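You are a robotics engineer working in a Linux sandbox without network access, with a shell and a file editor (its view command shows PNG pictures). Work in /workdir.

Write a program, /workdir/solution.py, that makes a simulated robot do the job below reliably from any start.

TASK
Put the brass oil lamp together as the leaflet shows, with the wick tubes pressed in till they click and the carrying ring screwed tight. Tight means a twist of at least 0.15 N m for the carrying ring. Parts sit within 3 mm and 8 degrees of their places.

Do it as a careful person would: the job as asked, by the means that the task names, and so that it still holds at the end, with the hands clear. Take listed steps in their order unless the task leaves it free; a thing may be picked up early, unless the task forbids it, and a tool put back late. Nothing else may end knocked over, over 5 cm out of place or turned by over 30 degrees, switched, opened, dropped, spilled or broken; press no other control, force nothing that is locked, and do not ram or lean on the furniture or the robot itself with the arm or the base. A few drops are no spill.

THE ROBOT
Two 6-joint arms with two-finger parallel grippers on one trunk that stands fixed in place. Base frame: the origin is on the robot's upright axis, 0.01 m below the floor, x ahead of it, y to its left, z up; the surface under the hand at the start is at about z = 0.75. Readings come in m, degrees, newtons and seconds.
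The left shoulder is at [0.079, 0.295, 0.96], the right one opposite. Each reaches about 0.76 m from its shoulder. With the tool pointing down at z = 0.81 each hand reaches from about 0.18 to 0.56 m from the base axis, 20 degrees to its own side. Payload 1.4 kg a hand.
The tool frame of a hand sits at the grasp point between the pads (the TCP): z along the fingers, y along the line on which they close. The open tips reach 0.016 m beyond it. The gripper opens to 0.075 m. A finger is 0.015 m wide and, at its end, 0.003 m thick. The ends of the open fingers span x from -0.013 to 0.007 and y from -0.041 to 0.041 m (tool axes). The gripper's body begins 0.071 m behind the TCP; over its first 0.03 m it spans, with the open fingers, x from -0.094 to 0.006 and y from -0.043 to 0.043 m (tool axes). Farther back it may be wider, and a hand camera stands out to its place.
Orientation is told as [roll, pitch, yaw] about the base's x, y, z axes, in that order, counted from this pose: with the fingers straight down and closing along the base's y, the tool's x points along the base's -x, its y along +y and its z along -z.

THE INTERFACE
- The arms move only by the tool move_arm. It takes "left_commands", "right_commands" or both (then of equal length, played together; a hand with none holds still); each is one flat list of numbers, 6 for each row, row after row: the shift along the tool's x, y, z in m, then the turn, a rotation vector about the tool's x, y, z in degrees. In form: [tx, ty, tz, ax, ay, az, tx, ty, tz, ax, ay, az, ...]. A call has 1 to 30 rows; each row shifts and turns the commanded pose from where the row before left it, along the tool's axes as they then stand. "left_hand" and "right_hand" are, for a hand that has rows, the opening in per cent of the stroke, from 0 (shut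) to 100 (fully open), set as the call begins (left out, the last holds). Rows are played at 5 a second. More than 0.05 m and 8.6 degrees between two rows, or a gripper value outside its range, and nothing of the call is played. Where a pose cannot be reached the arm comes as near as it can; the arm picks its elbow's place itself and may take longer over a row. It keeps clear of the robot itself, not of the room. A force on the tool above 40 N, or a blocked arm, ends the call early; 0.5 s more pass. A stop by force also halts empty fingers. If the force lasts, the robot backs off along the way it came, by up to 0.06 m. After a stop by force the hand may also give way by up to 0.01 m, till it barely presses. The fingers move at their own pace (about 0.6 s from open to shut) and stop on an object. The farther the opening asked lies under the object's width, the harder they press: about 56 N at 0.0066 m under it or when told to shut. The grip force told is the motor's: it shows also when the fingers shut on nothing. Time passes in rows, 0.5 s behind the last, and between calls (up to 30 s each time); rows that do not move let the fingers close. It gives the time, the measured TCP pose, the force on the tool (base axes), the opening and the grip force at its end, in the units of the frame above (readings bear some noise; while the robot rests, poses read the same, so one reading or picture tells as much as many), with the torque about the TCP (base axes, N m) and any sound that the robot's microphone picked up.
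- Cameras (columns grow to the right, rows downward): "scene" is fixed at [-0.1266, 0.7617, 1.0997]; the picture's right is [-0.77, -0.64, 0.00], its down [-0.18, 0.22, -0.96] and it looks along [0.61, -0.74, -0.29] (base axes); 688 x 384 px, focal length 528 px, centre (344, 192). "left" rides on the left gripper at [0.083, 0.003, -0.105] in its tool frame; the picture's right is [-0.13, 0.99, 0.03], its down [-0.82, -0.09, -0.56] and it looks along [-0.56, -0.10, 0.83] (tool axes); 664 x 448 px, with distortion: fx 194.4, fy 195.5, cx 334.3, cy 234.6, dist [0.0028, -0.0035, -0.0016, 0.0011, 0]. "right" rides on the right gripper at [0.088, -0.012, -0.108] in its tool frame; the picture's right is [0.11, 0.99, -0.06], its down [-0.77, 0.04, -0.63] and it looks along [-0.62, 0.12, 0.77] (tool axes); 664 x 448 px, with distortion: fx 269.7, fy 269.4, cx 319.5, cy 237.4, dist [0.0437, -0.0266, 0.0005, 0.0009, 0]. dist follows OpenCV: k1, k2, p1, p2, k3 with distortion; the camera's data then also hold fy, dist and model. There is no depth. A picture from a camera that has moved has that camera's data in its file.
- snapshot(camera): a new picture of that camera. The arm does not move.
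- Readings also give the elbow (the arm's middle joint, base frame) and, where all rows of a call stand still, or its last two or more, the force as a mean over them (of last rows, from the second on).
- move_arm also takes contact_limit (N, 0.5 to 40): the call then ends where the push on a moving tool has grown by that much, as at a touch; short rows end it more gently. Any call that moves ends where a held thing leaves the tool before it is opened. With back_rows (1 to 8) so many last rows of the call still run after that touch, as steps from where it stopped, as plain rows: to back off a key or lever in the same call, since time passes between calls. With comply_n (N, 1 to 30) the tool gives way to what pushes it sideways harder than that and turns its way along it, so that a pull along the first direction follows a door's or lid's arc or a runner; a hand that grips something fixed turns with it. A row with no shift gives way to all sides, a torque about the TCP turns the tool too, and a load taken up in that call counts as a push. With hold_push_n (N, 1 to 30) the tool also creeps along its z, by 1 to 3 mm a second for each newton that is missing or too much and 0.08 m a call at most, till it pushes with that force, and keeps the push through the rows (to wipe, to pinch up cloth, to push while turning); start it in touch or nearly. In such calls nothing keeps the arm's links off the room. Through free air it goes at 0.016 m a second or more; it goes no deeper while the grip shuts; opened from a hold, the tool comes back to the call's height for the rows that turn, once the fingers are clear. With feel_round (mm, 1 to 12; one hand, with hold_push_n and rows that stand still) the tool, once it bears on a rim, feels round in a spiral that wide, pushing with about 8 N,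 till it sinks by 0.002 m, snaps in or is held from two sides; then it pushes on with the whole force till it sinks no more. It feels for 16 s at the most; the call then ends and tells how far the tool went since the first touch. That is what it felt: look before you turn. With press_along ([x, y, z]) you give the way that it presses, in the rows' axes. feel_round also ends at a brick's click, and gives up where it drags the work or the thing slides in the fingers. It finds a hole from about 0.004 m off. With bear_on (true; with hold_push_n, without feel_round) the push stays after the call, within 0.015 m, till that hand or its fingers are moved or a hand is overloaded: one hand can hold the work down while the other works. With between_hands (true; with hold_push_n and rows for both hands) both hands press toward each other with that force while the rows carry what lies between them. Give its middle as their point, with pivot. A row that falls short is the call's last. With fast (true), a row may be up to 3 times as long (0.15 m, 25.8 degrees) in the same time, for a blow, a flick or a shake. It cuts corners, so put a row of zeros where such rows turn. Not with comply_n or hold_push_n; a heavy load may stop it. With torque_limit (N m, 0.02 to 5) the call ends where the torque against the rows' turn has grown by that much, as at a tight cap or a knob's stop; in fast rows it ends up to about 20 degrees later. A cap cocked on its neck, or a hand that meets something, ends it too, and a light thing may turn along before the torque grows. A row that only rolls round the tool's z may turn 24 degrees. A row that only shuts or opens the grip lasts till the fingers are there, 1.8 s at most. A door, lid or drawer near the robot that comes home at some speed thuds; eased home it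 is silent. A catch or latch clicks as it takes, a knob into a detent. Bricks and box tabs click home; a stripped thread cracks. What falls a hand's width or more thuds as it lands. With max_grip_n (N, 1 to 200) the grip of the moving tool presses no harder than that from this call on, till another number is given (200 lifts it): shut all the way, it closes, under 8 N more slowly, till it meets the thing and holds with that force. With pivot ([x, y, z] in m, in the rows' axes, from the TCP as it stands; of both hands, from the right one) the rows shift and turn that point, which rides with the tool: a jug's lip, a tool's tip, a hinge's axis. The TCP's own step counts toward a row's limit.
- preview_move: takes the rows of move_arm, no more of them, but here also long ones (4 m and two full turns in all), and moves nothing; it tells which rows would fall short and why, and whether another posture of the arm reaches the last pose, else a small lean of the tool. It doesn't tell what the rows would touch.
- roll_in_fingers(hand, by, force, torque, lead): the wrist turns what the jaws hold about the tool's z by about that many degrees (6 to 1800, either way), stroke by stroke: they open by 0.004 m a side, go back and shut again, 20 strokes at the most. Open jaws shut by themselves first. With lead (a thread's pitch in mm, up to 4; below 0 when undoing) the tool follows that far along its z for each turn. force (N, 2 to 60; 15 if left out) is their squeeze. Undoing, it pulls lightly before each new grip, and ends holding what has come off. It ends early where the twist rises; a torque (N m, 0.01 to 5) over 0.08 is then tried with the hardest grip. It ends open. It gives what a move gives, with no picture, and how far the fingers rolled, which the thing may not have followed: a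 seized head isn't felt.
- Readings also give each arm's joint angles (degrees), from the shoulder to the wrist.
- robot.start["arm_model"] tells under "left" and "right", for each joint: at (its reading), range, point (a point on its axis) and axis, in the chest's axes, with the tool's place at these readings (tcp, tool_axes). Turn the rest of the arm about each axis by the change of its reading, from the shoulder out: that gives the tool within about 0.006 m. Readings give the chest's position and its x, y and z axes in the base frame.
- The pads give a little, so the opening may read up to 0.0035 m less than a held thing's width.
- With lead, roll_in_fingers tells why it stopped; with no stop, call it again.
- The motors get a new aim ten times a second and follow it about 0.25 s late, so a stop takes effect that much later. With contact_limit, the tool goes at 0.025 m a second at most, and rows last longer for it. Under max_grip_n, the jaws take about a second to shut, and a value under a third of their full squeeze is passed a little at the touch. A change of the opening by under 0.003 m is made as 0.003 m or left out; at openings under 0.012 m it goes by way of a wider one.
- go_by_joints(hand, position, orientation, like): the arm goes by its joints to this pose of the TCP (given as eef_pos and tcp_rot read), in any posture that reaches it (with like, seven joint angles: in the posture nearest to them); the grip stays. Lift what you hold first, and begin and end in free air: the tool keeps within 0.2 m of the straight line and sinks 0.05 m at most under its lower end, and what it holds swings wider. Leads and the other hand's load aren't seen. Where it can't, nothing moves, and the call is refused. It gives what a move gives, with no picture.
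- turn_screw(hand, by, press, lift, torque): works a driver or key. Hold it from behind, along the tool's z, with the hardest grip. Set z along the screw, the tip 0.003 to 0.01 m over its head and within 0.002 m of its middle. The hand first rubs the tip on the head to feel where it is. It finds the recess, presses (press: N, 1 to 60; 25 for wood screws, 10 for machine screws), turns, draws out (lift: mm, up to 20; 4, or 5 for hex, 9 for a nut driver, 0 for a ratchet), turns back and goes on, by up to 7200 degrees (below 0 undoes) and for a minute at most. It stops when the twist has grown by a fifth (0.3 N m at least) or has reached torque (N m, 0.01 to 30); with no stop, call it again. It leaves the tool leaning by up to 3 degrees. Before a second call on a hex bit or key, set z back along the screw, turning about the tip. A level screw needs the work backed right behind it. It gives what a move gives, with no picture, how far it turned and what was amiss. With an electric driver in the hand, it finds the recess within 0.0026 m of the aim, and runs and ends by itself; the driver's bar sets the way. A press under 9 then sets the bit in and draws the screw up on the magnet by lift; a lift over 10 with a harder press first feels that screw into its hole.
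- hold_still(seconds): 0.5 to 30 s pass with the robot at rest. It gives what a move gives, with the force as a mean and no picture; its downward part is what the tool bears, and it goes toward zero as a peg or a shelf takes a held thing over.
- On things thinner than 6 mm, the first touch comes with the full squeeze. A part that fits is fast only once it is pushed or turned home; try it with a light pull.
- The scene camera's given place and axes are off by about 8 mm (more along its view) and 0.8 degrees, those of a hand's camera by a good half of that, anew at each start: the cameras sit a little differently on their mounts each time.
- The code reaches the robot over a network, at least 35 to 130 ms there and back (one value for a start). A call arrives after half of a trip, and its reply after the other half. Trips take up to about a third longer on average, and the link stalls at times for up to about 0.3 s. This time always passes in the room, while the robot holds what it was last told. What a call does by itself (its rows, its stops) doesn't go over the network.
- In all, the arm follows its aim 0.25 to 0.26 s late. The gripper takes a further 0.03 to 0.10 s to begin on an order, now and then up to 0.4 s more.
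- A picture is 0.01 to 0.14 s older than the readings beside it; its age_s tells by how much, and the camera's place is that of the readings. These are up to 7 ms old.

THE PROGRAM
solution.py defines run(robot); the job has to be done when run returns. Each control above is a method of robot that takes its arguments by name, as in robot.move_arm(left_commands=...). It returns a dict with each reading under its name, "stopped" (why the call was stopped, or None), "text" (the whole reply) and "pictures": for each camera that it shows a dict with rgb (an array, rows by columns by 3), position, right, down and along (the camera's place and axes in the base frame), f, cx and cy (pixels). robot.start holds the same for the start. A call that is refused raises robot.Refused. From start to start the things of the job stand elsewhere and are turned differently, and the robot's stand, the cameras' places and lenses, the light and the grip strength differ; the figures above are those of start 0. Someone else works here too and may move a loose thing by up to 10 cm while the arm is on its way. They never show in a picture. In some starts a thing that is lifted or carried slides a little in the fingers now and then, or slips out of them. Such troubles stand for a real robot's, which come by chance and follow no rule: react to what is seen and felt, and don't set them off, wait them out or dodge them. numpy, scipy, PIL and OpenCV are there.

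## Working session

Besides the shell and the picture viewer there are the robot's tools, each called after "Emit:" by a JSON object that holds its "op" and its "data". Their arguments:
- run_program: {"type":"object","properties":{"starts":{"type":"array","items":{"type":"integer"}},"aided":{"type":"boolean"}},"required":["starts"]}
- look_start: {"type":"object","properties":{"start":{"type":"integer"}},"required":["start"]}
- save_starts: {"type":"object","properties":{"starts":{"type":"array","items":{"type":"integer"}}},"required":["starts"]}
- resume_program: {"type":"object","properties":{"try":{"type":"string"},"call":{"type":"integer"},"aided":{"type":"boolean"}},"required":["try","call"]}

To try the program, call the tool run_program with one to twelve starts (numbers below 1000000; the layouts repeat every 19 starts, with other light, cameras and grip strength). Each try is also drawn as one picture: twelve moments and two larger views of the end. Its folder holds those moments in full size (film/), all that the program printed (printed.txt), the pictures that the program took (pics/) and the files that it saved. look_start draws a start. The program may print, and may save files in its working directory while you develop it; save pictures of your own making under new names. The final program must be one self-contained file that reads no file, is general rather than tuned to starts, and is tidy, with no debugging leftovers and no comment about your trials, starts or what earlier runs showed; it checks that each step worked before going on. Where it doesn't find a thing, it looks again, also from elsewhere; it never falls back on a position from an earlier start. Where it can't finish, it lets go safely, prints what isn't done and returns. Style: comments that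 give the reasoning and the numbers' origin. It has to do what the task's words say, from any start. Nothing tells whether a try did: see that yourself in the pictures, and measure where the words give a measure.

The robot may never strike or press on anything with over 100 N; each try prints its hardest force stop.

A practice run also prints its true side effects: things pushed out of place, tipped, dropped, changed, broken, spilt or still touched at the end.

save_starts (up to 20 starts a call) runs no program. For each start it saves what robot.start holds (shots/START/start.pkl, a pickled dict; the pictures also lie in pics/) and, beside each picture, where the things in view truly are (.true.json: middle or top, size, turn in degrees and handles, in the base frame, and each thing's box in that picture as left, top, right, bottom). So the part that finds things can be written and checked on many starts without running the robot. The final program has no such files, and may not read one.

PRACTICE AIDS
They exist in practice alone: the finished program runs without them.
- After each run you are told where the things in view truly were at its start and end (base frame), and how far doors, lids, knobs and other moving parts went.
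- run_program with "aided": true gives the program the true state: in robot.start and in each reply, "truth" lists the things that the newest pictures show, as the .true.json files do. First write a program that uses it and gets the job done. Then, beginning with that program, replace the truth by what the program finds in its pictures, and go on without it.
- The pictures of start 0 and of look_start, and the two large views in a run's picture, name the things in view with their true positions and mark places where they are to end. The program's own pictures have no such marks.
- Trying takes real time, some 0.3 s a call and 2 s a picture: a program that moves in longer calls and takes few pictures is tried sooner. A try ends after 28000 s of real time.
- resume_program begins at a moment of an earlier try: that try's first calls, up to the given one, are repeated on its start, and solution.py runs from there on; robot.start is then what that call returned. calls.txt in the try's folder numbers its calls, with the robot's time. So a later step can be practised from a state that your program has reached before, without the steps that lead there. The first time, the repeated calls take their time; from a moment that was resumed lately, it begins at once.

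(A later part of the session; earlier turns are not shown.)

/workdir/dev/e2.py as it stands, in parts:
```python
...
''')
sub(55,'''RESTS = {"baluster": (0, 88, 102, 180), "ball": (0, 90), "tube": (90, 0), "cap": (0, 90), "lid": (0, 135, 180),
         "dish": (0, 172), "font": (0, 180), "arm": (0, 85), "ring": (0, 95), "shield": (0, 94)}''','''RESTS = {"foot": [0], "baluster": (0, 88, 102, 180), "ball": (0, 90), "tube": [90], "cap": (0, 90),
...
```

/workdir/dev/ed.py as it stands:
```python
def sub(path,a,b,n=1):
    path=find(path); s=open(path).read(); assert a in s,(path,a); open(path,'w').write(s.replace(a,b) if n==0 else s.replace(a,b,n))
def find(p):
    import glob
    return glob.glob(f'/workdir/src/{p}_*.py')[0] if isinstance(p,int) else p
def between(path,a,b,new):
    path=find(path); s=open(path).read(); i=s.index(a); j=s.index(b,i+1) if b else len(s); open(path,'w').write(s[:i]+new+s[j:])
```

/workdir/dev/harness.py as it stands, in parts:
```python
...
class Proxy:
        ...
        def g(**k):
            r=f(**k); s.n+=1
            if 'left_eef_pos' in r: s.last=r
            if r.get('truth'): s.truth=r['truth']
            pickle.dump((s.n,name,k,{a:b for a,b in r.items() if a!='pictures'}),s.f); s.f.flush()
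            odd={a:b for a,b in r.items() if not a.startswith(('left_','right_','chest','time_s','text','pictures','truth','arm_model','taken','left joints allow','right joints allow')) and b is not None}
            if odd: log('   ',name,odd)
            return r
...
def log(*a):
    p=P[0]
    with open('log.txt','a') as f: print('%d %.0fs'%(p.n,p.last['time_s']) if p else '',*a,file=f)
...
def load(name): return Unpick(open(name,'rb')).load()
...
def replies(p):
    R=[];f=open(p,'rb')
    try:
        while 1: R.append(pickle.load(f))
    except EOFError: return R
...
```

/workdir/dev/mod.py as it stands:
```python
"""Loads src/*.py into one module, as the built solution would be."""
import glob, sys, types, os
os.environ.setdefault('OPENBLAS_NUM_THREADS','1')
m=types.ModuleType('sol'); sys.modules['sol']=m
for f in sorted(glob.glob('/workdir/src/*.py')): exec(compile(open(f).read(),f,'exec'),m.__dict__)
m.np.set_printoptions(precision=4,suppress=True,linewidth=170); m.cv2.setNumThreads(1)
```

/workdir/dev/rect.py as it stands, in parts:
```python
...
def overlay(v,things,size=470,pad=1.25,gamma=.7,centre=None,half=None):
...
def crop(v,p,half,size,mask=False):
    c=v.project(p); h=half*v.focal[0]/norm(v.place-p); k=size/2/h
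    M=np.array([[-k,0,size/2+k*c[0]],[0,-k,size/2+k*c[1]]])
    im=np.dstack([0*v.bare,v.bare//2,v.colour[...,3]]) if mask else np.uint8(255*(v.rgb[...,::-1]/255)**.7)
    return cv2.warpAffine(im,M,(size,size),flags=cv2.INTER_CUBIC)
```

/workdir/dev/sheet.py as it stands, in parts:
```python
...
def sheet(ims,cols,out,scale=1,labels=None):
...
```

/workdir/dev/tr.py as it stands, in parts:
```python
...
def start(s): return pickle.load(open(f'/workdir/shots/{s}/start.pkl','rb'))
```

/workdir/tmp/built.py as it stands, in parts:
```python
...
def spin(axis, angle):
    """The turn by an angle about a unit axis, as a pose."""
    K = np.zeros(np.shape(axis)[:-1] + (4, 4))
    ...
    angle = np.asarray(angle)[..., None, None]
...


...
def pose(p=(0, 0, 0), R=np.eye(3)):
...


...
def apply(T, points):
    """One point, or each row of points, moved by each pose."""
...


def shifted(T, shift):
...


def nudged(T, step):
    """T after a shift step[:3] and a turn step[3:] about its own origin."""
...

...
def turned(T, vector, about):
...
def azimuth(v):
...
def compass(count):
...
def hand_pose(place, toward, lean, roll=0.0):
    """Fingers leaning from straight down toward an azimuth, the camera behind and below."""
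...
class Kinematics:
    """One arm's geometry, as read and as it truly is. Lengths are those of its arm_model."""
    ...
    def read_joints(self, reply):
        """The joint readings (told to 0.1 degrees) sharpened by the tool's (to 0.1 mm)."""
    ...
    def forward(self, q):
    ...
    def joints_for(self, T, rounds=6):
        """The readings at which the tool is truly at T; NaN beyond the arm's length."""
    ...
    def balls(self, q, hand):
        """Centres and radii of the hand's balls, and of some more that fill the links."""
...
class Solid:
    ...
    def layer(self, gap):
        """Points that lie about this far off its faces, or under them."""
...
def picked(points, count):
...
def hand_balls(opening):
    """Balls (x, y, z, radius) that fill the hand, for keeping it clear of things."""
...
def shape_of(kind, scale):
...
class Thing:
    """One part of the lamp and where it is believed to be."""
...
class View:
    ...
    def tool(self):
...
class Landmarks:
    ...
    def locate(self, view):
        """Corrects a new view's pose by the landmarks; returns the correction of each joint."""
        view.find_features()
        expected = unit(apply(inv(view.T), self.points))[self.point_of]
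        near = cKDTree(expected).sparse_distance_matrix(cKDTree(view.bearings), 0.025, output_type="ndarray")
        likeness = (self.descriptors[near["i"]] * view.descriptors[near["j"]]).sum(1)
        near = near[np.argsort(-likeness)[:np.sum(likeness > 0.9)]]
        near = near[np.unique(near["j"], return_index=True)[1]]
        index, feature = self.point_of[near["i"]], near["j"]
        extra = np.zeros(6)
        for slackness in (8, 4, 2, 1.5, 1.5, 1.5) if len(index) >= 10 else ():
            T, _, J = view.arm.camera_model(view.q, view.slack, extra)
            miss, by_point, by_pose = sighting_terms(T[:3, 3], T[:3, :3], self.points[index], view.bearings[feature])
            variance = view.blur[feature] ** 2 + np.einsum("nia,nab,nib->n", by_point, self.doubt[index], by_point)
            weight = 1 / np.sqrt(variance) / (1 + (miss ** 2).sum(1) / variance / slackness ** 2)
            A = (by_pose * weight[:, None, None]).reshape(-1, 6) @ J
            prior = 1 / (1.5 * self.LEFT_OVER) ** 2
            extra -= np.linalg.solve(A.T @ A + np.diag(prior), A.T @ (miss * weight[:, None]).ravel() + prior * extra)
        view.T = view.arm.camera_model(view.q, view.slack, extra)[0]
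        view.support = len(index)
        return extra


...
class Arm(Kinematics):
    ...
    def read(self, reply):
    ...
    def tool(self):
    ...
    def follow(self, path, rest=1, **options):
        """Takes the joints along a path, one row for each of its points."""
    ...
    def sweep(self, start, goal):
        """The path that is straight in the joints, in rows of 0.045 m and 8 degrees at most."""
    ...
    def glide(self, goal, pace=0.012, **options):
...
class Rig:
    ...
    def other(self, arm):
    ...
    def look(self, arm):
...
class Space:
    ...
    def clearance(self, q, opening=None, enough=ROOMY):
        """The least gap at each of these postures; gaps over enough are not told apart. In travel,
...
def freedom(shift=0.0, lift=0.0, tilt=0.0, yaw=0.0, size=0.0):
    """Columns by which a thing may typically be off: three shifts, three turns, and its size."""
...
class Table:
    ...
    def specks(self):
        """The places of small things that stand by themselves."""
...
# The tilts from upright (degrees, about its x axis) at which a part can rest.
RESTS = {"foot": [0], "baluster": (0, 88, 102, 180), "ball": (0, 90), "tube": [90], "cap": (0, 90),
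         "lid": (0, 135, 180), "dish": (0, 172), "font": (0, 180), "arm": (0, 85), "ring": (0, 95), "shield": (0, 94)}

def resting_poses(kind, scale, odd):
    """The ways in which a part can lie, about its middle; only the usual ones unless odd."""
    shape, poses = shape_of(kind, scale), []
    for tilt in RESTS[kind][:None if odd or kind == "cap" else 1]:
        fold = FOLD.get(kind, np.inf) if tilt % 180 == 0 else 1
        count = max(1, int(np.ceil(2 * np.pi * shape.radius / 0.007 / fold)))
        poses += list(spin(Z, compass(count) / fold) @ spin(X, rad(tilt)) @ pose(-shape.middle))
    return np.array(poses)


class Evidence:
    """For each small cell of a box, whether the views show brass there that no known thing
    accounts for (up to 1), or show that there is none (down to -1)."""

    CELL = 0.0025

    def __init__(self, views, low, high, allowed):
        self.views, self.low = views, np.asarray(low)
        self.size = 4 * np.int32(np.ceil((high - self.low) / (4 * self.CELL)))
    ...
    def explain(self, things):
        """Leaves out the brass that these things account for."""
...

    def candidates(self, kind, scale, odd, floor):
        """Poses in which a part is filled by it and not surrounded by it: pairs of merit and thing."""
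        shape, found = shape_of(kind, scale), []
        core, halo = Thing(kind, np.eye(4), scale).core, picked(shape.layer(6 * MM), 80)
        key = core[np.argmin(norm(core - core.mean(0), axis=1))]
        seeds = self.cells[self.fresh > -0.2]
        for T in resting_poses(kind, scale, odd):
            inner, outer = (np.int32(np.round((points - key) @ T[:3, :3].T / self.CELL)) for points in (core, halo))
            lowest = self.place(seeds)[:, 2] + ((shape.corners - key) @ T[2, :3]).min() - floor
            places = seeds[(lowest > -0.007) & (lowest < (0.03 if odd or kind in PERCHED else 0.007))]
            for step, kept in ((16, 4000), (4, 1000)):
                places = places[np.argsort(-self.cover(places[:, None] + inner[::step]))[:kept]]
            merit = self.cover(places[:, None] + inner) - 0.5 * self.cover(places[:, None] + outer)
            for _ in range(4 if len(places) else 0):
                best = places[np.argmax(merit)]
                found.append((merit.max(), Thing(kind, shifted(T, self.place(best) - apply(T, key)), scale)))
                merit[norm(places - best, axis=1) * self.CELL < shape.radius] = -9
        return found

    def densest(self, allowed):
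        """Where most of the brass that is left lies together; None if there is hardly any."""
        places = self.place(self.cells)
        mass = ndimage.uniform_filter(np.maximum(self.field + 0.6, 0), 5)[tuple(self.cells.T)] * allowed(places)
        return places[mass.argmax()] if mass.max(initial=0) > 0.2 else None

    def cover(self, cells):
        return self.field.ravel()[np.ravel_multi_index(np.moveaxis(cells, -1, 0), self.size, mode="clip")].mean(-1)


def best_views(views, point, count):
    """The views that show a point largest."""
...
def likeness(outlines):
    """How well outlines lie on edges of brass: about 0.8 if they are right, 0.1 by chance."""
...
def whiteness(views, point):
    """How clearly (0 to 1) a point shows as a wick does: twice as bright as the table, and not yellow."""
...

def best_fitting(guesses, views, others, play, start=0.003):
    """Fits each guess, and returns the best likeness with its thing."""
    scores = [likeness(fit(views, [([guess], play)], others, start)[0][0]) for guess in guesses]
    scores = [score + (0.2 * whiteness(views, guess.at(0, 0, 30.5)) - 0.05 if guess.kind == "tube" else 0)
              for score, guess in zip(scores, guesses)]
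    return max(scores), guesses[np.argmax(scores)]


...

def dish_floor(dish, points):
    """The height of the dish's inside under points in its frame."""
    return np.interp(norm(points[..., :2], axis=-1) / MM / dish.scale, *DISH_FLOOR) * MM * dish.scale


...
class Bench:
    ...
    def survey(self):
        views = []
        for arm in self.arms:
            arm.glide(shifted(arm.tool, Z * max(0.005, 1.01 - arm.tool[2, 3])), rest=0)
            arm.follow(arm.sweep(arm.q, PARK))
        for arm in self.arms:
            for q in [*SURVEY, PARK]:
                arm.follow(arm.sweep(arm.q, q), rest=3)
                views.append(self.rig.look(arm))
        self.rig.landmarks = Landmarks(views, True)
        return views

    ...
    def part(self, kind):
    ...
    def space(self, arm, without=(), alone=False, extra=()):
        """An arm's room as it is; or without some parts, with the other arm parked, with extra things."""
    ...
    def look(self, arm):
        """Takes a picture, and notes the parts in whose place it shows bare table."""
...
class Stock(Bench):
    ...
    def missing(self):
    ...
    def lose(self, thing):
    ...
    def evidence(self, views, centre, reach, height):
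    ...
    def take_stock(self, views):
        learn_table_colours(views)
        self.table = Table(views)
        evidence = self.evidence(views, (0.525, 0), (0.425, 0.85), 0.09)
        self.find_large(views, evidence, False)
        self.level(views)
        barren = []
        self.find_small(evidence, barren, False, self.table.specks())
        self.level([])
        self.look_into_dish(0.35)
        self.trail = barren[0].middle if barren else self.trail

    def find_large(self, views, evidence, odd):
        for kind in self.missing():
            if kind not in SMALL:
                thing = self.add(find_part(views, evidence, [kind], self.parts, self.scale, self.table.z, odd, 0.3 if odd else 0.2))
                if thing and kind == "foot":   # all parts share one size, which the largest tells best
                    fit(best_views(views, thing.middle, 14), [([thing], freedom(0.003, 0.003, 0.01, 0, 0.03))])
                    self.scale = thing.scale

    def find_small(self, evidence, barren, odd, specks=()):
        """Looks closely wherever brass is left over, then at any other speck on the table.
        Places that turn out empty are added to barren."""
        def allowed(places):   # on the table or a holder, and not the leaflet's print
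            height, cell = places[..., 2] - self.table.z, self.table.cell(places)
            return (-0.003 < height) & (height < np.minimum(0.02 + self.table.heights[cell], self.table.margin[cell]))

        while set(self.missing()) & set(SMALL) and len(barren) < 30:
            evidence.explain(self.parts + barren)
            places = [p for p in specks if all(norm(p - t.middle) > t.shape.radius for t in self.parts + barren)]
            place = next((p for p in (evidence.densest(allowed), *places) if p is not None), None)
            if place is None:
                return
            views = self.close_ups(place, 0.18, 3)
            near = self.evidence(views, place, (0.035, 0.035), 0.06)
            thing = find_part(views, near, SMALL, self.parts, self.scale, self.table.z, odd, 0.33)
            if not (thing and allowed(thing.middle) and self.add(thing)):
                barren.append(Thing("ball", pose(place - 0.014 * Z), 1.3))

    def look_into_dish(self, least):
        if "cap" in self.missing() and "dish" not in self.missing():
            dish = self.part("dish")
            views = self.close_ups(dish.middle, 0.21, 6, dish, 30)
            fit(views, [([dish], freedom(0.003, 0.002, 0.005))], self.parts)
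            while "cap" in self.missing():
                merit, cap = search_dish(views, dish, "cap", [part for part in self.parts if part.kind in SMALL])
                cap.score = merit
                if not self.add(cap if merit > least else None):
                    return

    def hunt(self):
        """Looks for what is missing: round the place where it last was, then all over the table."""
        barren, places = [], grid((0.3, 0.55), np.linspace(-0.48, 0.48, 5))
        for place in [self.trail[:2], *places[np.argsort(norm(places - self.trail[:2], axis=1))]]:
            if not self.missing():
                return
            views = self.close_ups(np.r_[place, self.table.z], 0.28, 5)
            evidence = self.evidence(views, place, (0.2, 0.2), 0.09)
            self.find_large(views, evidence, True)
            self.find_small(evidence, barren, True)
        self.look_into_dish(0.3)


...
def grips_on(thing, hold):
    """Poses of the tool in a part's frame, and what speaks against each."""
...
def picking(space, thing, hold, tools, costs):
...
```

View /workdir/tmp/s.png

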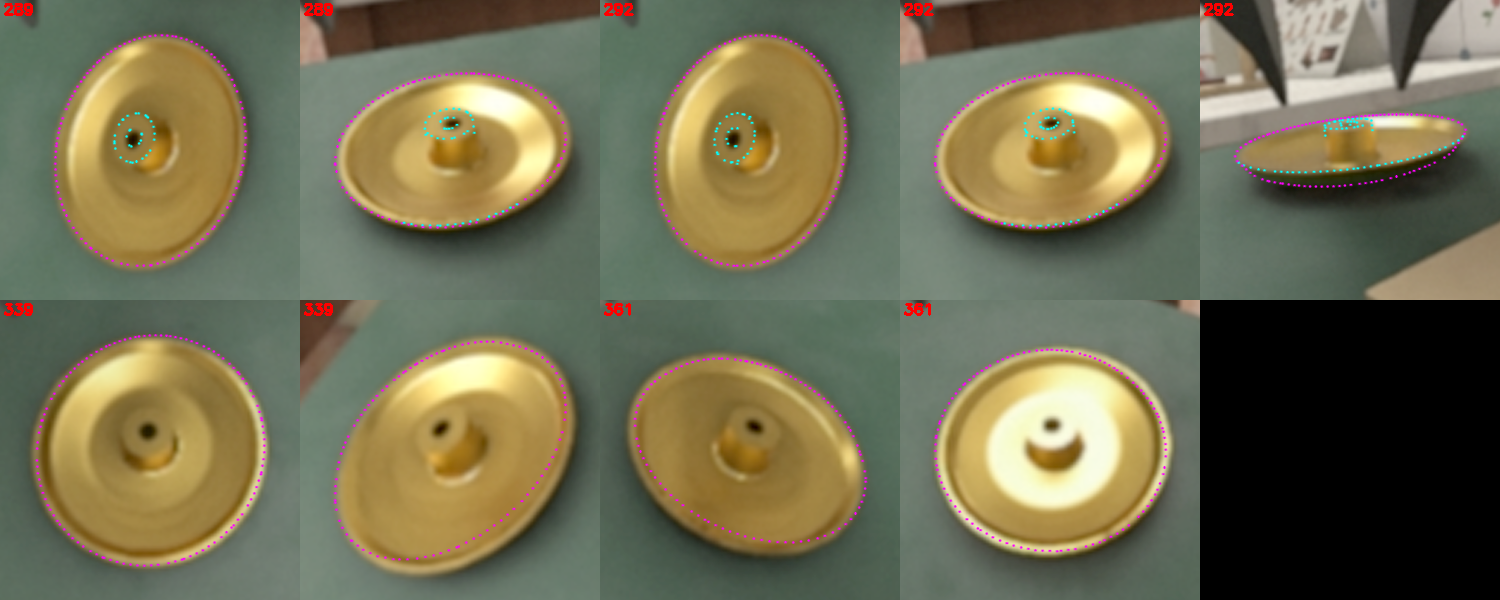

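```bash
cd /workdir/dev && cat > t_a.py <<'E'
from harness import *
import glob
class R: pass
for f in sorted(glob.glob('/workdir/shots/*/start.pkl'),key=lambda f:int(f.split('/')[-2])):
    st=pickle.load(open(f,'rb')); o=[]
    for n in('left','right'):
        k=Kinematics(n,st); q=k.read_joints(st); T=k.forward(q)
        path=q+np.linspace(0,1,20)[:,None]*(PARK-q)
        c,r=k.balls(path,hand_balls(.075))
        o+=[str(deg(q).round().astype(int)),str(T[:3,3].round(2)),'%.2f'%(c[...,2]-r).min()]
    print(f.split('/')[-2],*o)
print(deg(k.low),deg(k.high),k.forward(PARK)[:3,3])
E
python t_a.py; cd ..; ./sh 038_start15 190 200 1
```

```text
0 [15 12 94 74 90 15] [0.33 0.21 0.97] 0.95 [31 15 85 81 89 30] [ 0.31 -0.13  0.99] 0.98
1 [24  5 93 83 89 24] [0.28 0.18 1.01] 0.99 [32 18 89 75 90 32] [ 0.31 -0.12  0.96] 0.94
2 [-31   6  93  81  91 -30] [0.27 0.46 1.  ] 0.99 [13 18 90 71 90 13] [ 0.36 -0.22  0.95] 0.93
3 [-28   7 102  73  91 -28] [0.28 0.44 0.96] 0.95 [30 14 88 79 90 29] [ 0.31 -0.13  0.99] 0.97
4 [-20   7 102  73  91 -19] [0.3  0.4  0.96] 0.94 [  1   5 103  72  89   1] [ 0.31 -0.29  0.96] 0.94
5 [32 16 89 74 89 31] [0.31 0.12 0.97] 0.95 [26  8 93 80 89 26] [ 0.29 -0.16  1.  ] 0.98
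6 [28 10 96 73 90 27] [0.3  0.15 0.97] 0.95 [30 14 92 74 89 29] [ 0.3  -0.13  0.97] 0.95
7 [35 22 84 74 90 34] [0.32 0.08 0.95] 0.93 [ 12   9 102  70  89  12] [ 0.32 -0.23  0.95] 0.93
8 [29 13 89 78 89 29] [0.3  0.14 0.99] 0.97 [29 12 85 83 89 28] [ 0.3  -0.14  1.01] 0.99
9 [-26   6 101  73  91 -25] [0.28 0.43 0.97] 0.95 [23  3 92 84 89 23] [ 0.28 -0.19  1.02] 1.00
10 [ -9   8 103  70  90  -8] [0.32 0.35 0.95] 0.93 [-27  15  94  71  90 -27] [ 0.32 -0.46  0.95] 0.93
11 [-31   6  92  83  91 -30] [0.27 0.45 1.01] 0.99 [28 10 98 72 89 27] [ 0.3  -0.15  0.96] 0.94
12 [33 19 85 76 89 32] [0.32 0.1  0.97] 0.95 [26  7 94 79 89 25] [ 0.29 -0.16  0.99] 0.98
13 [21 21 86 73 89 21] [0.36 0.17 0.95] 0.93 [15 22 85 73 89 15] [ 0.37 -0.2   0.95] 0.93
14 [31 14 93 73 90 30] [0.3  0.13 0.96] 0.94 [27  8 90 82 89 26] [ 0.29 -0.16  1.01] 0.99
15 [-23   6 101  73  91 -23] [0.29 0.42 0.97] 0.95 [13  9 97 73 89 13] [ 0.32 -0.23  0.97] 0.95
16 [-23   7 101  74  90 -22] [0.29 0.42 0.97] 0.95 [16 13 93 74 89 15] [ 0.34 -0.21  0.97] 0.95
17 [-23   7 101  73  91 -23] [0.29 0.42 0.96] 0.95 [15 12 95 73 89 15] [ 0.33 -0.21  0.97] 0.95
18 [-34   5 102  73  91 -34] [0.26 0.47 0.97] 0.95 [28 11 95 74 89 28] [ 0.3  -0.15  0.97] 0.95
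19 [17 14 90 75 90 16] [0.34 0.2  0.97] 0.95 [32 17 82 81 90 31] [ 0.31 -0.12  0.99] 0.97
30 [-31   6  91  83  91 -30] [0.27 0.45 1.01] 1.00 [29 11 84 84 89 28] [ 0.3  -0.15  1.01] 0.99
33 [32 17 90 73 91 31] [0.32 0.12 0.96] 0.94 [40  9 88 83 90 39] [ 0.25 -0.1   1.01] 0.99
34 [-23   6 101  73  91 -23] [0.29 0.42 0.97] 0.95 [13  9 97 73 89 13] [ 0.32 -0.23  0.97] 0.95
53 [-23   6 101  73  91 -23] [0.29 0.42 0.97] 0.95 [12  8 99 73 89 12] [ 0.32 -0.23  0.97] 0.95
[-148.  -88.    2.  -88.    2. -118.] [173. 118. 175.  88. 178. 118.] [ 0.251  -0.4492  1.0301]
/workdir/runs/038_start15 4
```

View /workdir/runs/038_start15/film.png

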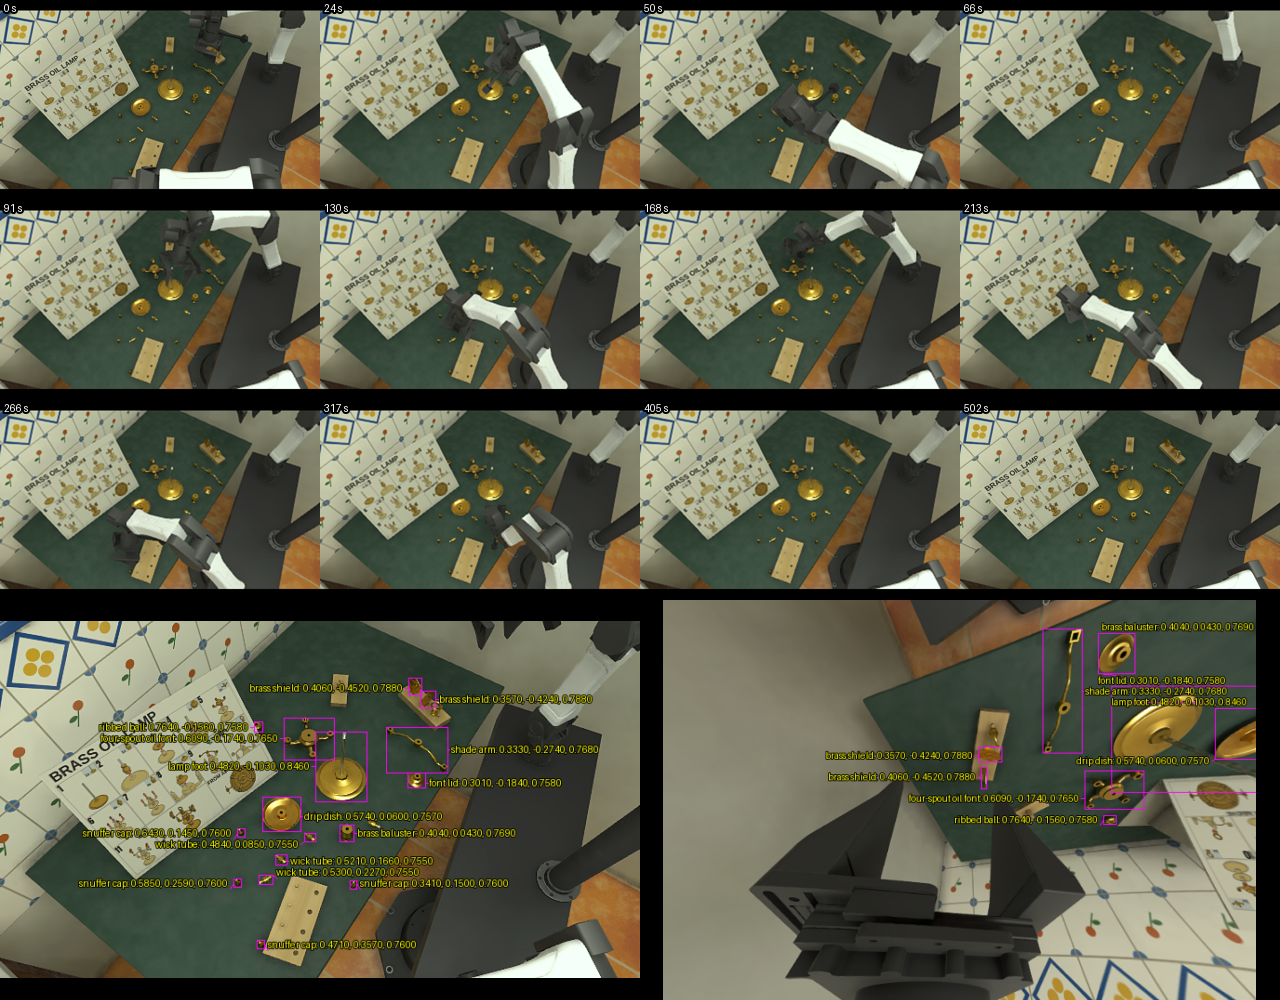

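```bash
cd /workdir/dev && cat > t_a.py <<'E'
from harness import *
sol.log=print
n,j=load('/workdir/runs/038_start15/ck_setback1.pkl')
b=j.part('ball')
for wo in ([],['font'],['foot'],['font','foot']):
  arm=j.arms[1]
  for hold in HOLDS['ball']:
    sp=j.space(arm,[j.part(k) for k in wo],alone=True); sp.floor=min(b.lowest,j.table.z+.003)
    tools,costs=grips_on(b,hold); c=picking(sp,b,hold,tools,costs); k=np.argmin(c)
    print(wo,c.min(),np.isfinite(c).sum(),deg(np.arctan2(-tools[k,2,0],-tools[k,2,2])),deg(arm.joints_for(b.T@tools[k])).round())
print(b.lowest,j.table.z,deg(arm.errors[0]))
hold=HOLDS['ball'][0]
for lean in range(30,64,3):
    T=hand_pose(b.at(*hold.spot),azimuth(b.middle-arm.root),rad(lean))@pose(-Z*hold.depth*MM)
    q=arm.joints_for(np.array([T,T@pose(-.04*Z)]))
    print(lean,deg(q).round().tolist(),sp.clearance(np.nan_to_num(q),.044,.008))
E
python t_a.py
```

```text
[] inf 0 -31.877711022893774 [10. nan nan nan 85.  8.]
[] inf 0 -31.877711022893774 [10. nan nan nan 85.  7.]
['font'] inf 0 -31.877711022893774 [10. nan nan nan 85.  8.]
['font'] inf 0 -31.877711022893774 [10. nan nan nan 85.  7.]
['foot'] inf 0 -31.877711022893774 [10. nan nan nan 85.  8.]
['foot'] inf 0 -31.877711022893774 [10. nan nan nan 85.  7.]
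['font', 'foot'] inf 0 -31.877711022893774 [10. nan nan nan 85.  8.]
['font', 'foot'] inf 0 -31.877711022893774 [10. nan nan nan 85.  7.]
0.7455769694604524 0.746357409104327 [ 0.0678  0.0989  0.3169  2.0464  0.3055 -0.5148]
30 [[12.0, nan, nan, nan, 90.0, 1.0], [12.0, nan, nan, nan, 90.0, 1.0]] [0.008 0.008]
33 [[12.0, nan, nan, nan, 90.0, 1.0], [12.0, nan, nan, nan, 90.0, 1.0]] [0.008 0.008]
36 [[12.0, nan, nan, nan, 90.0, 1.0], [12.0, nan, nan, nan, 90.0, 1.0]] [0.008 0.008]
39 [[12.0, nan, nan, nan, 90.0, 1.0], [12.0, nan, nan, nan, 90.0, 1.0]] [0.008 0.008]
42 [[12.0, nan, nan, nan, 90.0, 1.0], [12.0, nan, nan, nan, 90.0, 1.0]] [0.008 0.008]
45 [[12.0, nan, nan, nan, 90.0, 1.0], [12.0, nan, nan, nan, 90.0, 1.0]] [0.008 0.008]
48 [[12.0, nan, nan, nan, 90.0, 1.0], [12.0, 75.0, 37.0, 16.0, 90.0, 1.0]] [0.008 0.008]
51 [[12.0, nan, nan, nan, 90.0, 1.0], [12.0, 70.0, 50.0, 6.0, 90.0, 1.0]] [0.008 0.008]
54 [[12.0, nan, nan, nan, 90.0, 1.0], [12.0, 68.0, 57.0, -2.0, 90.0, 1.0]] [0.008 0.008]
57 [[12.0, 82.0, 37.0, 2.0, 90.0, 1.0], [12.0, 66.0, 63.0, -9.0, 90.0, 1.0]] [-0.0089  0.008 ]
60 [[12.0, 78.0, 47.0, -8.0, 90.0, 1.0], [12.0, 65.0, 68.0, -16.0, 90.0, 1.0]] [-0.0171  0.0029]
63 [[12.0, 77.0, 52.0, -15.0, 90.0, 1.0], [12.0, 65.0, 72.0, -23.0, 90.0, 1.0]] [-0.0253 -0.0072]
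```

```bash
cd /workdir/dev && ls ../runs/038_start12/pics | sed -n '1,8p;300,312p'; cat ../runs/038_start12/pics/$(ls ../runs/038_start12/pics | grep json | sed -n 150p) | tr -d ' \n' | cut -c1-600; echo; sed -n 520,536p ../runs/038_start12/calls.txt | cut -c1-100; grep -A6 "^316 .*hunt" ../runs/038_start9/log.txt;  grep -A6 "^519 .*hunt" ../runs/038_start12/log.txt
```

```text
000_left.json
000_left.png
000_right.json
000_right.png
000_scene.json
000_scene.png
010_left.json
010_left.png
132_left.png
1330_right.json
1330_right.png
1333_right.json
1333_right.png
1336_right.json
1336_right.png
1339_right.json
1339_right.png
1342_right.json
1342_right.png
1345_right.json
1345_right.png
{"position":[0.5198,0.4947,0.8692],"right":[0.8661,0.4999,0.0077],"down":[0.1696,-0.3081,0.9361],"along":[0.4702,-0.8094,-0.3517],"f":207.6,"cx":344.7,"cy":231.4,"fy":207.0,"dist":[-0.023,0.0053,-0.0008,0.0009,0],"model":"radial","age_s":0.075}

520 815.4 s go_by_joints
521 817.3 s move_arm
522 817.4 s snapshot
523 818.5 s go_by_joints
524 823.9 s move_arm
525 823.9 s snapshot
526 824.9 s go_by_joints
527 829.5 s move_arm
528 829.5 s snapshot
529 830.6 s go_by_joints
530 835.3 s move_arm
531 835.4 s snapshot
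532 836.4 s go_by_joints
533 842.6 s move_arm
534 842.6 s snapshot
535 845.1 s go_by_joints
536 847.9 s move_arm
316 546s hunt ['dish'] [0.4865 0.4236]
333 573s     guesses [0.479 0.428 0.767] d 0.55 d 0.56 d 0.53 d 0.55
333 573s found dish [0.48  0.427 0.767] 0.56 z 8.0
339 589s refit dish [-1.1 -0.6 -0.1] [0.67 0.52]
339 589s plan dish [0.479 0.427 0.767] None
339 589s SETBACK there is no way to get hold of the dish
339 589s checkpoint setback2 rss 463 122 cpu 71 22:22
519 814s hunt ['font'] [ 0.4237 -0.1623]
534 843s     guesses [ 0.414 -0.253  0.774] f 0.21 f 0.17 f 0.11 f 0.10
534 843s     guesses [ 0.444 -0.26   0.758] f 0.07 f 0.07 f 0.06 f 0.05
534 843s     guesses [ 0.372 -0.266  0.793] f 0.08
534 843s hunt ['font'] [ 0.3  -0.24]
549 866s     guesses [ 0.413 -0.251  0.775] f 0.25 f 0.15 f 0.21 f 0.09
549 866s     guesses [ 0.451 -0.253  0.761] f 0.07 f 0.08 f 0.09 f 0.07
```

```bash
cd /workdir/dev && cp -r ../src ../tmp/src_038 && cat >> harness.py <<'E'
import json
def reviews(run,j,a,b):
    """the views of a run's snapshots a..b, rebuilt with job j's calibration"""
    out=[]
    for n,name,k,r in replies(f'/workdir/runs/{run}/replies.pkl'):
        if n>b: break
        if 'left_eef_pos' in r and n>a-8:
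            for arm in j.arms:
                q=arm.q; arm.read(r); arm.slack=np.where(abs(arm.q-q)>.01,np.sign(arm.q-q),arm.slack)
        if n>=a and name=='snapshot':
            c=k['camera']; f=glob.glob(f'/workdir/runs/{run}/pics/{n:03d}_{c}.png')[0]
            pic=dict(json.load(open(f[:-3]+'json')),rgb=cv2.imread(f)[...,::-1])
            class R:
                def snapshot(s,camera): return {'pictures':{c:pic}}
            j.rig.robot=R(); out.append(j.rig.look(j.arms[c=='right'])); out[-1].n=n
    return out
E
python - <<'E'
from ed import *
sub(60,'''            arm.glide(shifted(arm.tool, Z * max(0.005, 1.01 - arm.tool[2, 3])), rest=0)
            arm.follow(arm.sweep(arm.q, PARK))''','''            raised = arm.q - np.eye(6)[1] * max(0.02, 1.02 - arm.tool[2, 3]) / 0.25   # over the rod, by the shoulder
            arm.follow(np.vstack([arm.sweep(arm.q, raised), arm.sweep(raised, PARK)]))''')
between(55,'    def candidates(','    def densest(','''    def candidates(self, kind, scale, tilt, floor, perched):
        """Resting poses in which a part is filled by it and not surrounded by it: pairs of merit and thing."""
        shape, found = shape_of(kind, scale), []
        core, halo = Thing(kind, np.eye(4), scale).core, picked(shape.layer(6 * MM), 80)
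        key = core[np.argmin(norm(core - core.mean(0), axis=1))]
        seeds = self.cells[self.fresh > -0.2]
        fold = FOLD.get(kind, np.inf) if tilt % 180 == 0 else 1
        for T in spin(Z, compass(int(2 * np.pi * shape.radius / 0.007 / fold) + 1) / fold) @ spin(X, rad(tilt)):
            inner, outer = (np.int32(np.round(apply(T, points - key) / self.CELL)) for points in (core, halo))
            lowest = self.place(seeds)[:, 2] + apply(T, shape.corners - key)[:, 2].min() - floor
            places = seeds[(lowest > -0.007) & (lowest < (0.03 if perched else 0.007))]
            for step, kept in ((16, 4000), (4, 1000)):
                places = places[np.argsort(-self.cover(self.field, places[:, None] + inner[::step]))[:kept]]
            merit = self.cover(self.field, places[:, None] + inner) - 0.5 * self.cover(self.field, places[:, None] + outer)
            for _ in range(4 if len(places) else 0):
                best = places[np.argmax(merit)]
                found.append((merit.max(), Thing(kind, shifted(T, self.place(best) - apply(T, key)), scale)))
                merit[norm(places - best, axis=1) * self.CELL < shape.radius] = -9
        return found

    def tumbled(self, kind, scale, place):
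        """Guesses for a part near a place that leans on something, by a random search that narrows down."""
        shape = shape_of(kind, scale)
        points = np.vstack([picked(Thing(kind, np.eye(4), scale).core, 80), picked(shape.layer(6 * MM), 40)]) - shape.middle
        T = pose(place + 0.25 * shape.radius * np.random.randn(800, 3), Rotation.random(800).as_matrix())
        for blur, kept in ((3, 300), (2, 100), (1, 40), (0.5, 40)):
            field, best = ndimage.gaussian_filter(self.field, blur), np.full(len(T), -9.0)
            for share in np.geomspace(1, 0.2, 16):
                trial = nudged(T, np.random.randn(len(T), 6) * np.repeat([1, 2 / shape.radius], 3) * share * blur * self.CELL)
                cells = np.int32((apply(trial, points) - self.low) / self.CELL)
                merit = self.cover(field, cells[:, :80]) - 0.5 * (blur <= 1) * self.cover(field, cells[:, 80:])
                T[merit > best], best = trial[merit > best], np.maximum(best, merit)
            T = T[np.argsort(-best)[:kept]]
        return [Thing(kind, U @ pose(-shape.middle), scale) for U in T]

''')
between(55,'def resting_poses(','class Evidence','')
sub(55,'''    def cover(self, cells):
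        return self.field.ravel()''','''    def cover(self, field, cells):
        return field.ravel()''')
between(55,'def best_fitting(','def dish_floor(','''def merit_of(guess, views, others, play):
    """Fits a guess, and tells how well the views then bear it out."""
    merit = likeness(fit(views, [([guess], play)], others, 0.005)[0][0])
    return merit + (0.2 * whiteness(views, guess.at(0, 0, 30.5)) - 0.05 if guess.kind == "tube" else 0)


def distinct(guesses):
    """Leaves out the guesses that are turned almost like an earlier one."""
    kept = []
    for guess in guesses:
        twins = (guess.T @ spin(Z, compass(FOLD.get(guess.kind, 36))))[:, :3, :3]
        if all(norm(twins - other.T[:3, :3], axis=(1, 2)).min() * guess.shape.radius > 0.014 for other in kept):
            kept.append(guess)
    return kept


def find_part(views, evidence, kinds, known, scale, floor, fallen, least):
    """The best match for one of these kinds in the brass that is left; None if none is good.
    The kinds in fallen may lie in any way at all."""
    evidence.explain(known)
    rests = [(kind, tilt) for kind in kinds for tilt in RESTS[kind][:None if kind in (*fallen, "cap") else 1]]
    ranked = sorted([(merit, guess, (kind, tilt)) for kind, tilt in rests
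                     for merit, guess in evidence.candidates(kind, scale, tilt, floor, kind in (*fallen, *PERCHED))],
                    key=lambda entry: -entry[0])
    best, found = least, None
    for _ in range(4):
        if not ranked or best > least + 0.2:
            break
        place, radius = ranked[0][1].middle, min(ranked[0][1].shape.radius, 0.03)
        here = [entry for entry in ranked if norm(entry[1].middle - place) < radius]
        ranked = [entry for entry in ranked if norm(entry[1].middle - place) >= radius]
        resting = [guess for rest in rests for guess in distinct([g for _, g, r in here if r == rest][:30])[:3]]
        resting += [Thing("tube", turned(g.T, np.pi * Z, g.at(0, 0, 14.5)), scale) for g in resting if g.kind == "tube"][:1]
        leaning = [guess for kind in kinds if kind in fallen for guess in distinct(evidence.tumbled(kind, scale, place))[:4]]
        nearest, told = best_views(views, place, 6), ''
        for guess in resting + leaning:
            # With its greater freedom, a leaning guess always fits a little better.
            play = freedom(0.003, 0.003, 0.2 if guess in leaning else 0.01, 0.2, 0.03 * (guess.kind == "foot"))
            merit = merit_of(guess, nearest, known, play) - 0.07 * (guess in leaning)
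            told += ' %s%d%s %.2f' % (guess.kind[0], deg(np.arccos(guess.T[2, 2] * .99999)), '~' * (guess in leaning), merit)   #dev
            if merit > best and not any(norm(guess.middle - other.middle) < 0.011 for other in known):
                best, found = merit, guess
                found.score = best   #dev
        log('    guesses', place.round(3), told)
    return found


''')
sub(55,"nearest, told = best_views(views, place, 6), ''","nearest = best_views(views, place, 6)\n        told = ''   #dev")
sub(55,'"tube": [90]','"tube": (90, 0)')
sub(62,'self.find_large(views, evidence, False)','self.find_large(views, evidence, [])')
sub(62,'self.find_small(evidence, barren, False, self.table.specks())','self.find_small(evidence, barren, [], self.table.specks())')
sub(62,'''    def find_large(self, views, evidence, odd):''','''    def find_large(self, views, evidence, fallen):''')
sub(62,'''                thing = self.add(find_part(views, evidence, [kind], self.parts, self.scale, self.table.z, odd, 0.3 if odd else 0.2))
''','''                least = 0.3 if fallen else 0.2
                thing = self.add(find_part(views, evidence, [kind], self.parts, self.scale, self.table.z, fallen, least))
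''')
sub(62,'barren, odd, specks=()','barren, fallen, specks=()')
sub(62,'self.table.z, odd, 0.33','self.table.z, fallen, 0.33')
sub(62,'self.find_large(views, evidence, True)','self.find_large(views, evidence, self.missing())')
sub(62,'self.find_small(evidence, barren, True)','self.find_small(evidence, barren, self.missing())')
sub(62,'cap.score = merit','cap.score = merit   #dev')
sub(35,'view.support = len(index)','view.support = len(index)   #dev')
E
cat > t_a.py <<'E'
from rect import *
sol.log=print
ims=[]
for run,a,b in(('038_start9',317,333),('038_start12',520,534),('038_start12',535,549)):
    n,j=load(f'/workdir/runs/{run}/ck_setback1.pkl')
    for arm in j.arms:
        if arm.held: j.lose(arm.held); arm.held=None
    V=reviews(run,j,a,b); t=time.time()
    ev=j.evidence(V,j.trail,(.2,.2),.09); j.find_large(V,ev,j.missing()); print(time.time()-t)
    ims+=[overlay(v,j.parts[-1:],300) for v in V]
sheet(ims,5,'/workdir/tmp/s.png')
E
python t_a.py
```

```text
Traceback (most recent call last):
  File "/workdir/dev/t_a.py", line 8, in <module>
    V=reviews(run,j,a,b); t=time.time()
  File "/workdir/dev/harness.py", line 93, in reviews
    c=k['camera']; f=glob.glob(f'/workdir/runs/{run}/pics/{n:03d}_{c}.png')[0]
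                     ~~~~~~~~~~~~~~~~~~~~~~~~~~~~~~~~~~~~~~~~~~~~~~~~~~~~~~^^^
IndexError: list index out of range
```

View /workdir/tmp/s.png

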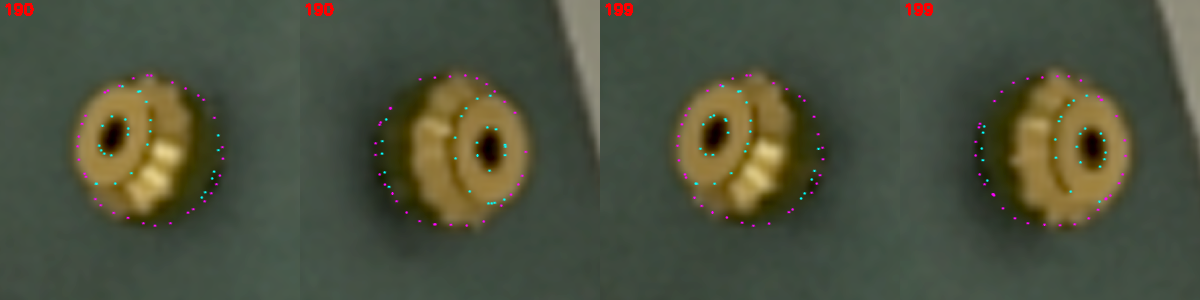

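```bash
cd /workdir/dev && ls ../runs/038_start9/pics | grep -E "^3[123]._.*png" | tr '\n' ' '; grep -E "^3[123]. .*snap" ../runs/038_start9/calls.txt | cut -c1-4 | tr '\n' ' '; ls ../runs/038_start9/pics | grep -c png; grep -c snap ../runs/038_start9/calls.txt; ls ../runs/038_start12/pics | grep -c png; grep -c snap ../runs/038_start12/calls.txt
```

```text
312_left.png 313_right.png 322_left.png 323_right.png 329_left.png 332_left.png 335_left.png 310  313  316  321  324  327  330  333  336  339  135
132
789
786
```

```bash
cd /workdir/dev && python - <<'E'
from ed import *
sub('harness.py',"    out=[]\n    for n,name","    out=[]; files=iter(sorted(glob.glob(f'/workdir/runs/{run}/pics/*.png'),key=lambda f:int(os.path.basename(f).split('_')[0]))[3:])\n    for n,name")
sub('harness.py',"        if n>b: break\n","        if n>b: break\n        if name=='snapshot': f=next(files)\n")
sub('harness.py',"; f=glob.glob(f'/workdir/runs/{run}/pics/{n:03d}_{c}.png')[0]","; assert c in f")
E
python t_a.py
```

```text
    guesses [0.48  0.426 0.765]  d0 0.66 d173 0.54 d174 0.55 d174 0.47 d135~ 0.08 d87~ 0.05 d122~ 0.06 d30~ 0.16
found dish [0.477 0.427 0.76 ] 0.66 z 1.6
1.332587718963623
    guesses [ 0.416 -0.256  0.773]  f1 0.19 f0 0.11 f0 0.10 f179 0.13 f179 0.11 f179 0.09 f68~ 0.02 f72~ 0.02 f92~ -0.01 f92~ 0.01
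    guesses [ 0.446 -0.26   0.758]  f0 0.08 f179 0.07 f179 0.07 f110~ 0.04 f113~ 0.00 f86~ 0.03 f94~ 0.03
    guesses [ 0.386 -0.268  0.774]  f0 0.06 f175~ 0.07 f91~ 0.04 f104~ 0.00 f33~ 0.03
    guesses [ 0.427 -0.221  0.767]  f0 0.07 f105~ -0.00 f100~ -0.00 f68~ 0.03 f97~ -0.00
5.0381996631622314
    guesses [ 0.417 -0.254  0.774]  f0 0.25 f0 0.23 f0 0.11 f179 0.12 f179 0.15 f179 0.14 f86~ 0.12 f104~ 0.06 f76~ 0.03 f44~ 0.06
    guesses [ 0.453 -0.25   0.76 ]  f0 0.07 f0 0.09 f179 0.07 f76~ 0.05 f77~ 0.03 f89~ 0.00 f92~ 0.02
    guesses [ 0.386 -0.275  0.785]  f179 0.06 f105~ 0.06 f33~ 0.09 f82~ 0.02 f74~ 0.05
3.5061426162719727
```

View /workdir/tmp/s.png

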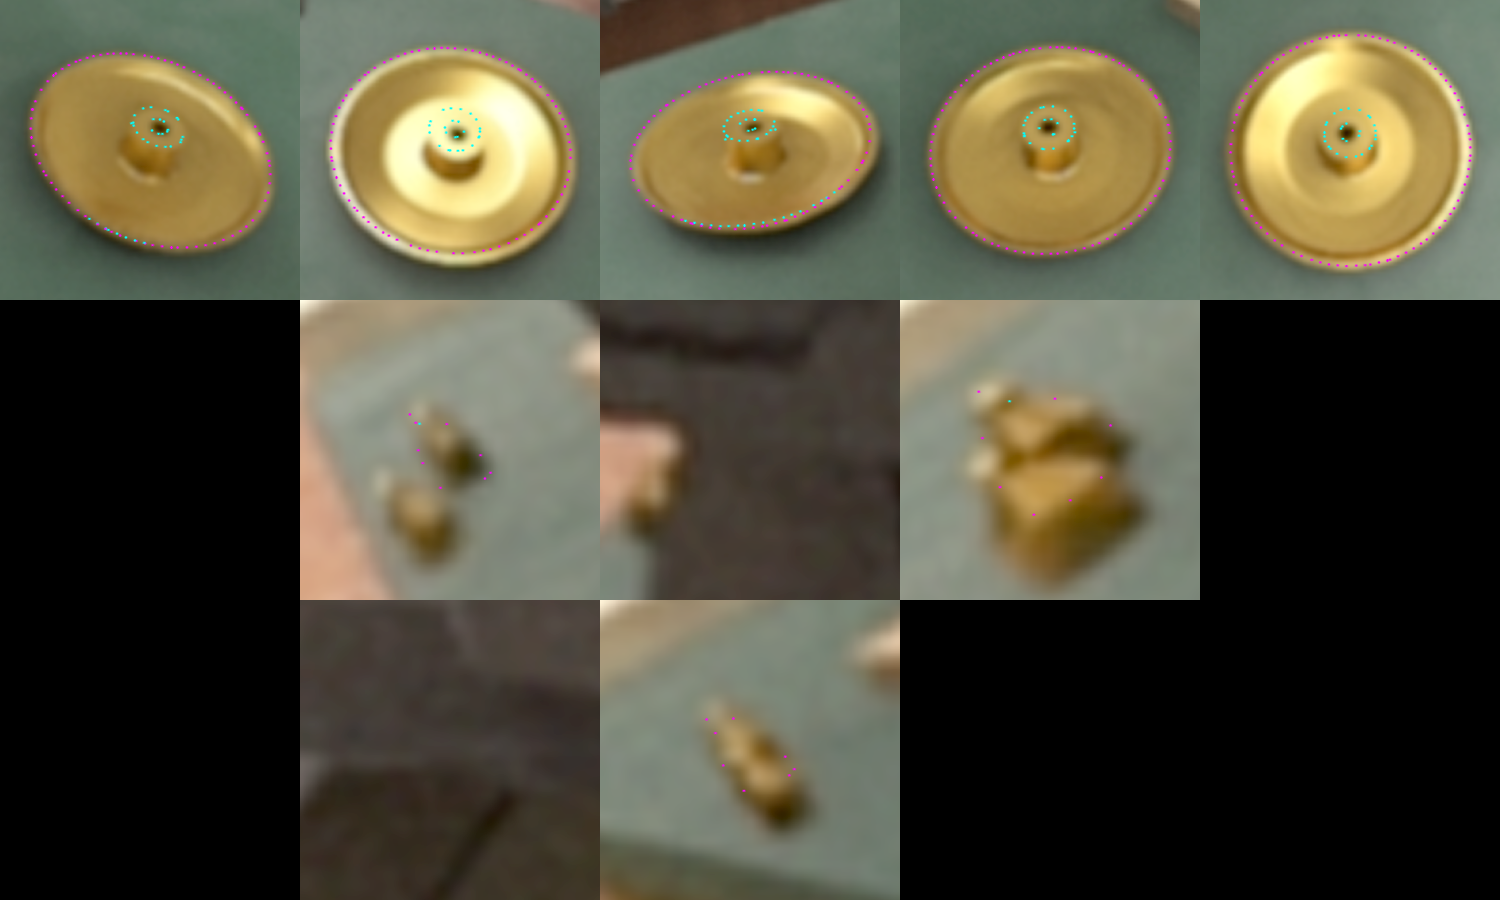

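```bash
cd /workdir/dev && cat > t_b.py <<'E'
from rect import *
sol.log=print
ims=[]
for run,a,b in(('038_start12',520,534),('038_start12',535,549)):
    n,j=load(f'/workdir/runs/{run}/ck_setback1.pkl')
    V=reviews(run,j,a,b); t=time.time()
    ims+=[crop(v,np.array([.414,-.252,.776]),.09,300) for v in V]
ev=j.evidence(V,j.trail,(.2,.2),.09); ev.explain(j.parts)
ims+=[cv2.resize(np.uint8(np.dstack([(ev.field[50:110,15:75,k]+1)*127]*3)),(300,300),interpolation=0) for k in (8,11,14,17,20)]
sheet(ims,5,'/workdir/tmp/s.png')
E
python t_b.py
```

```text
(no output)
```

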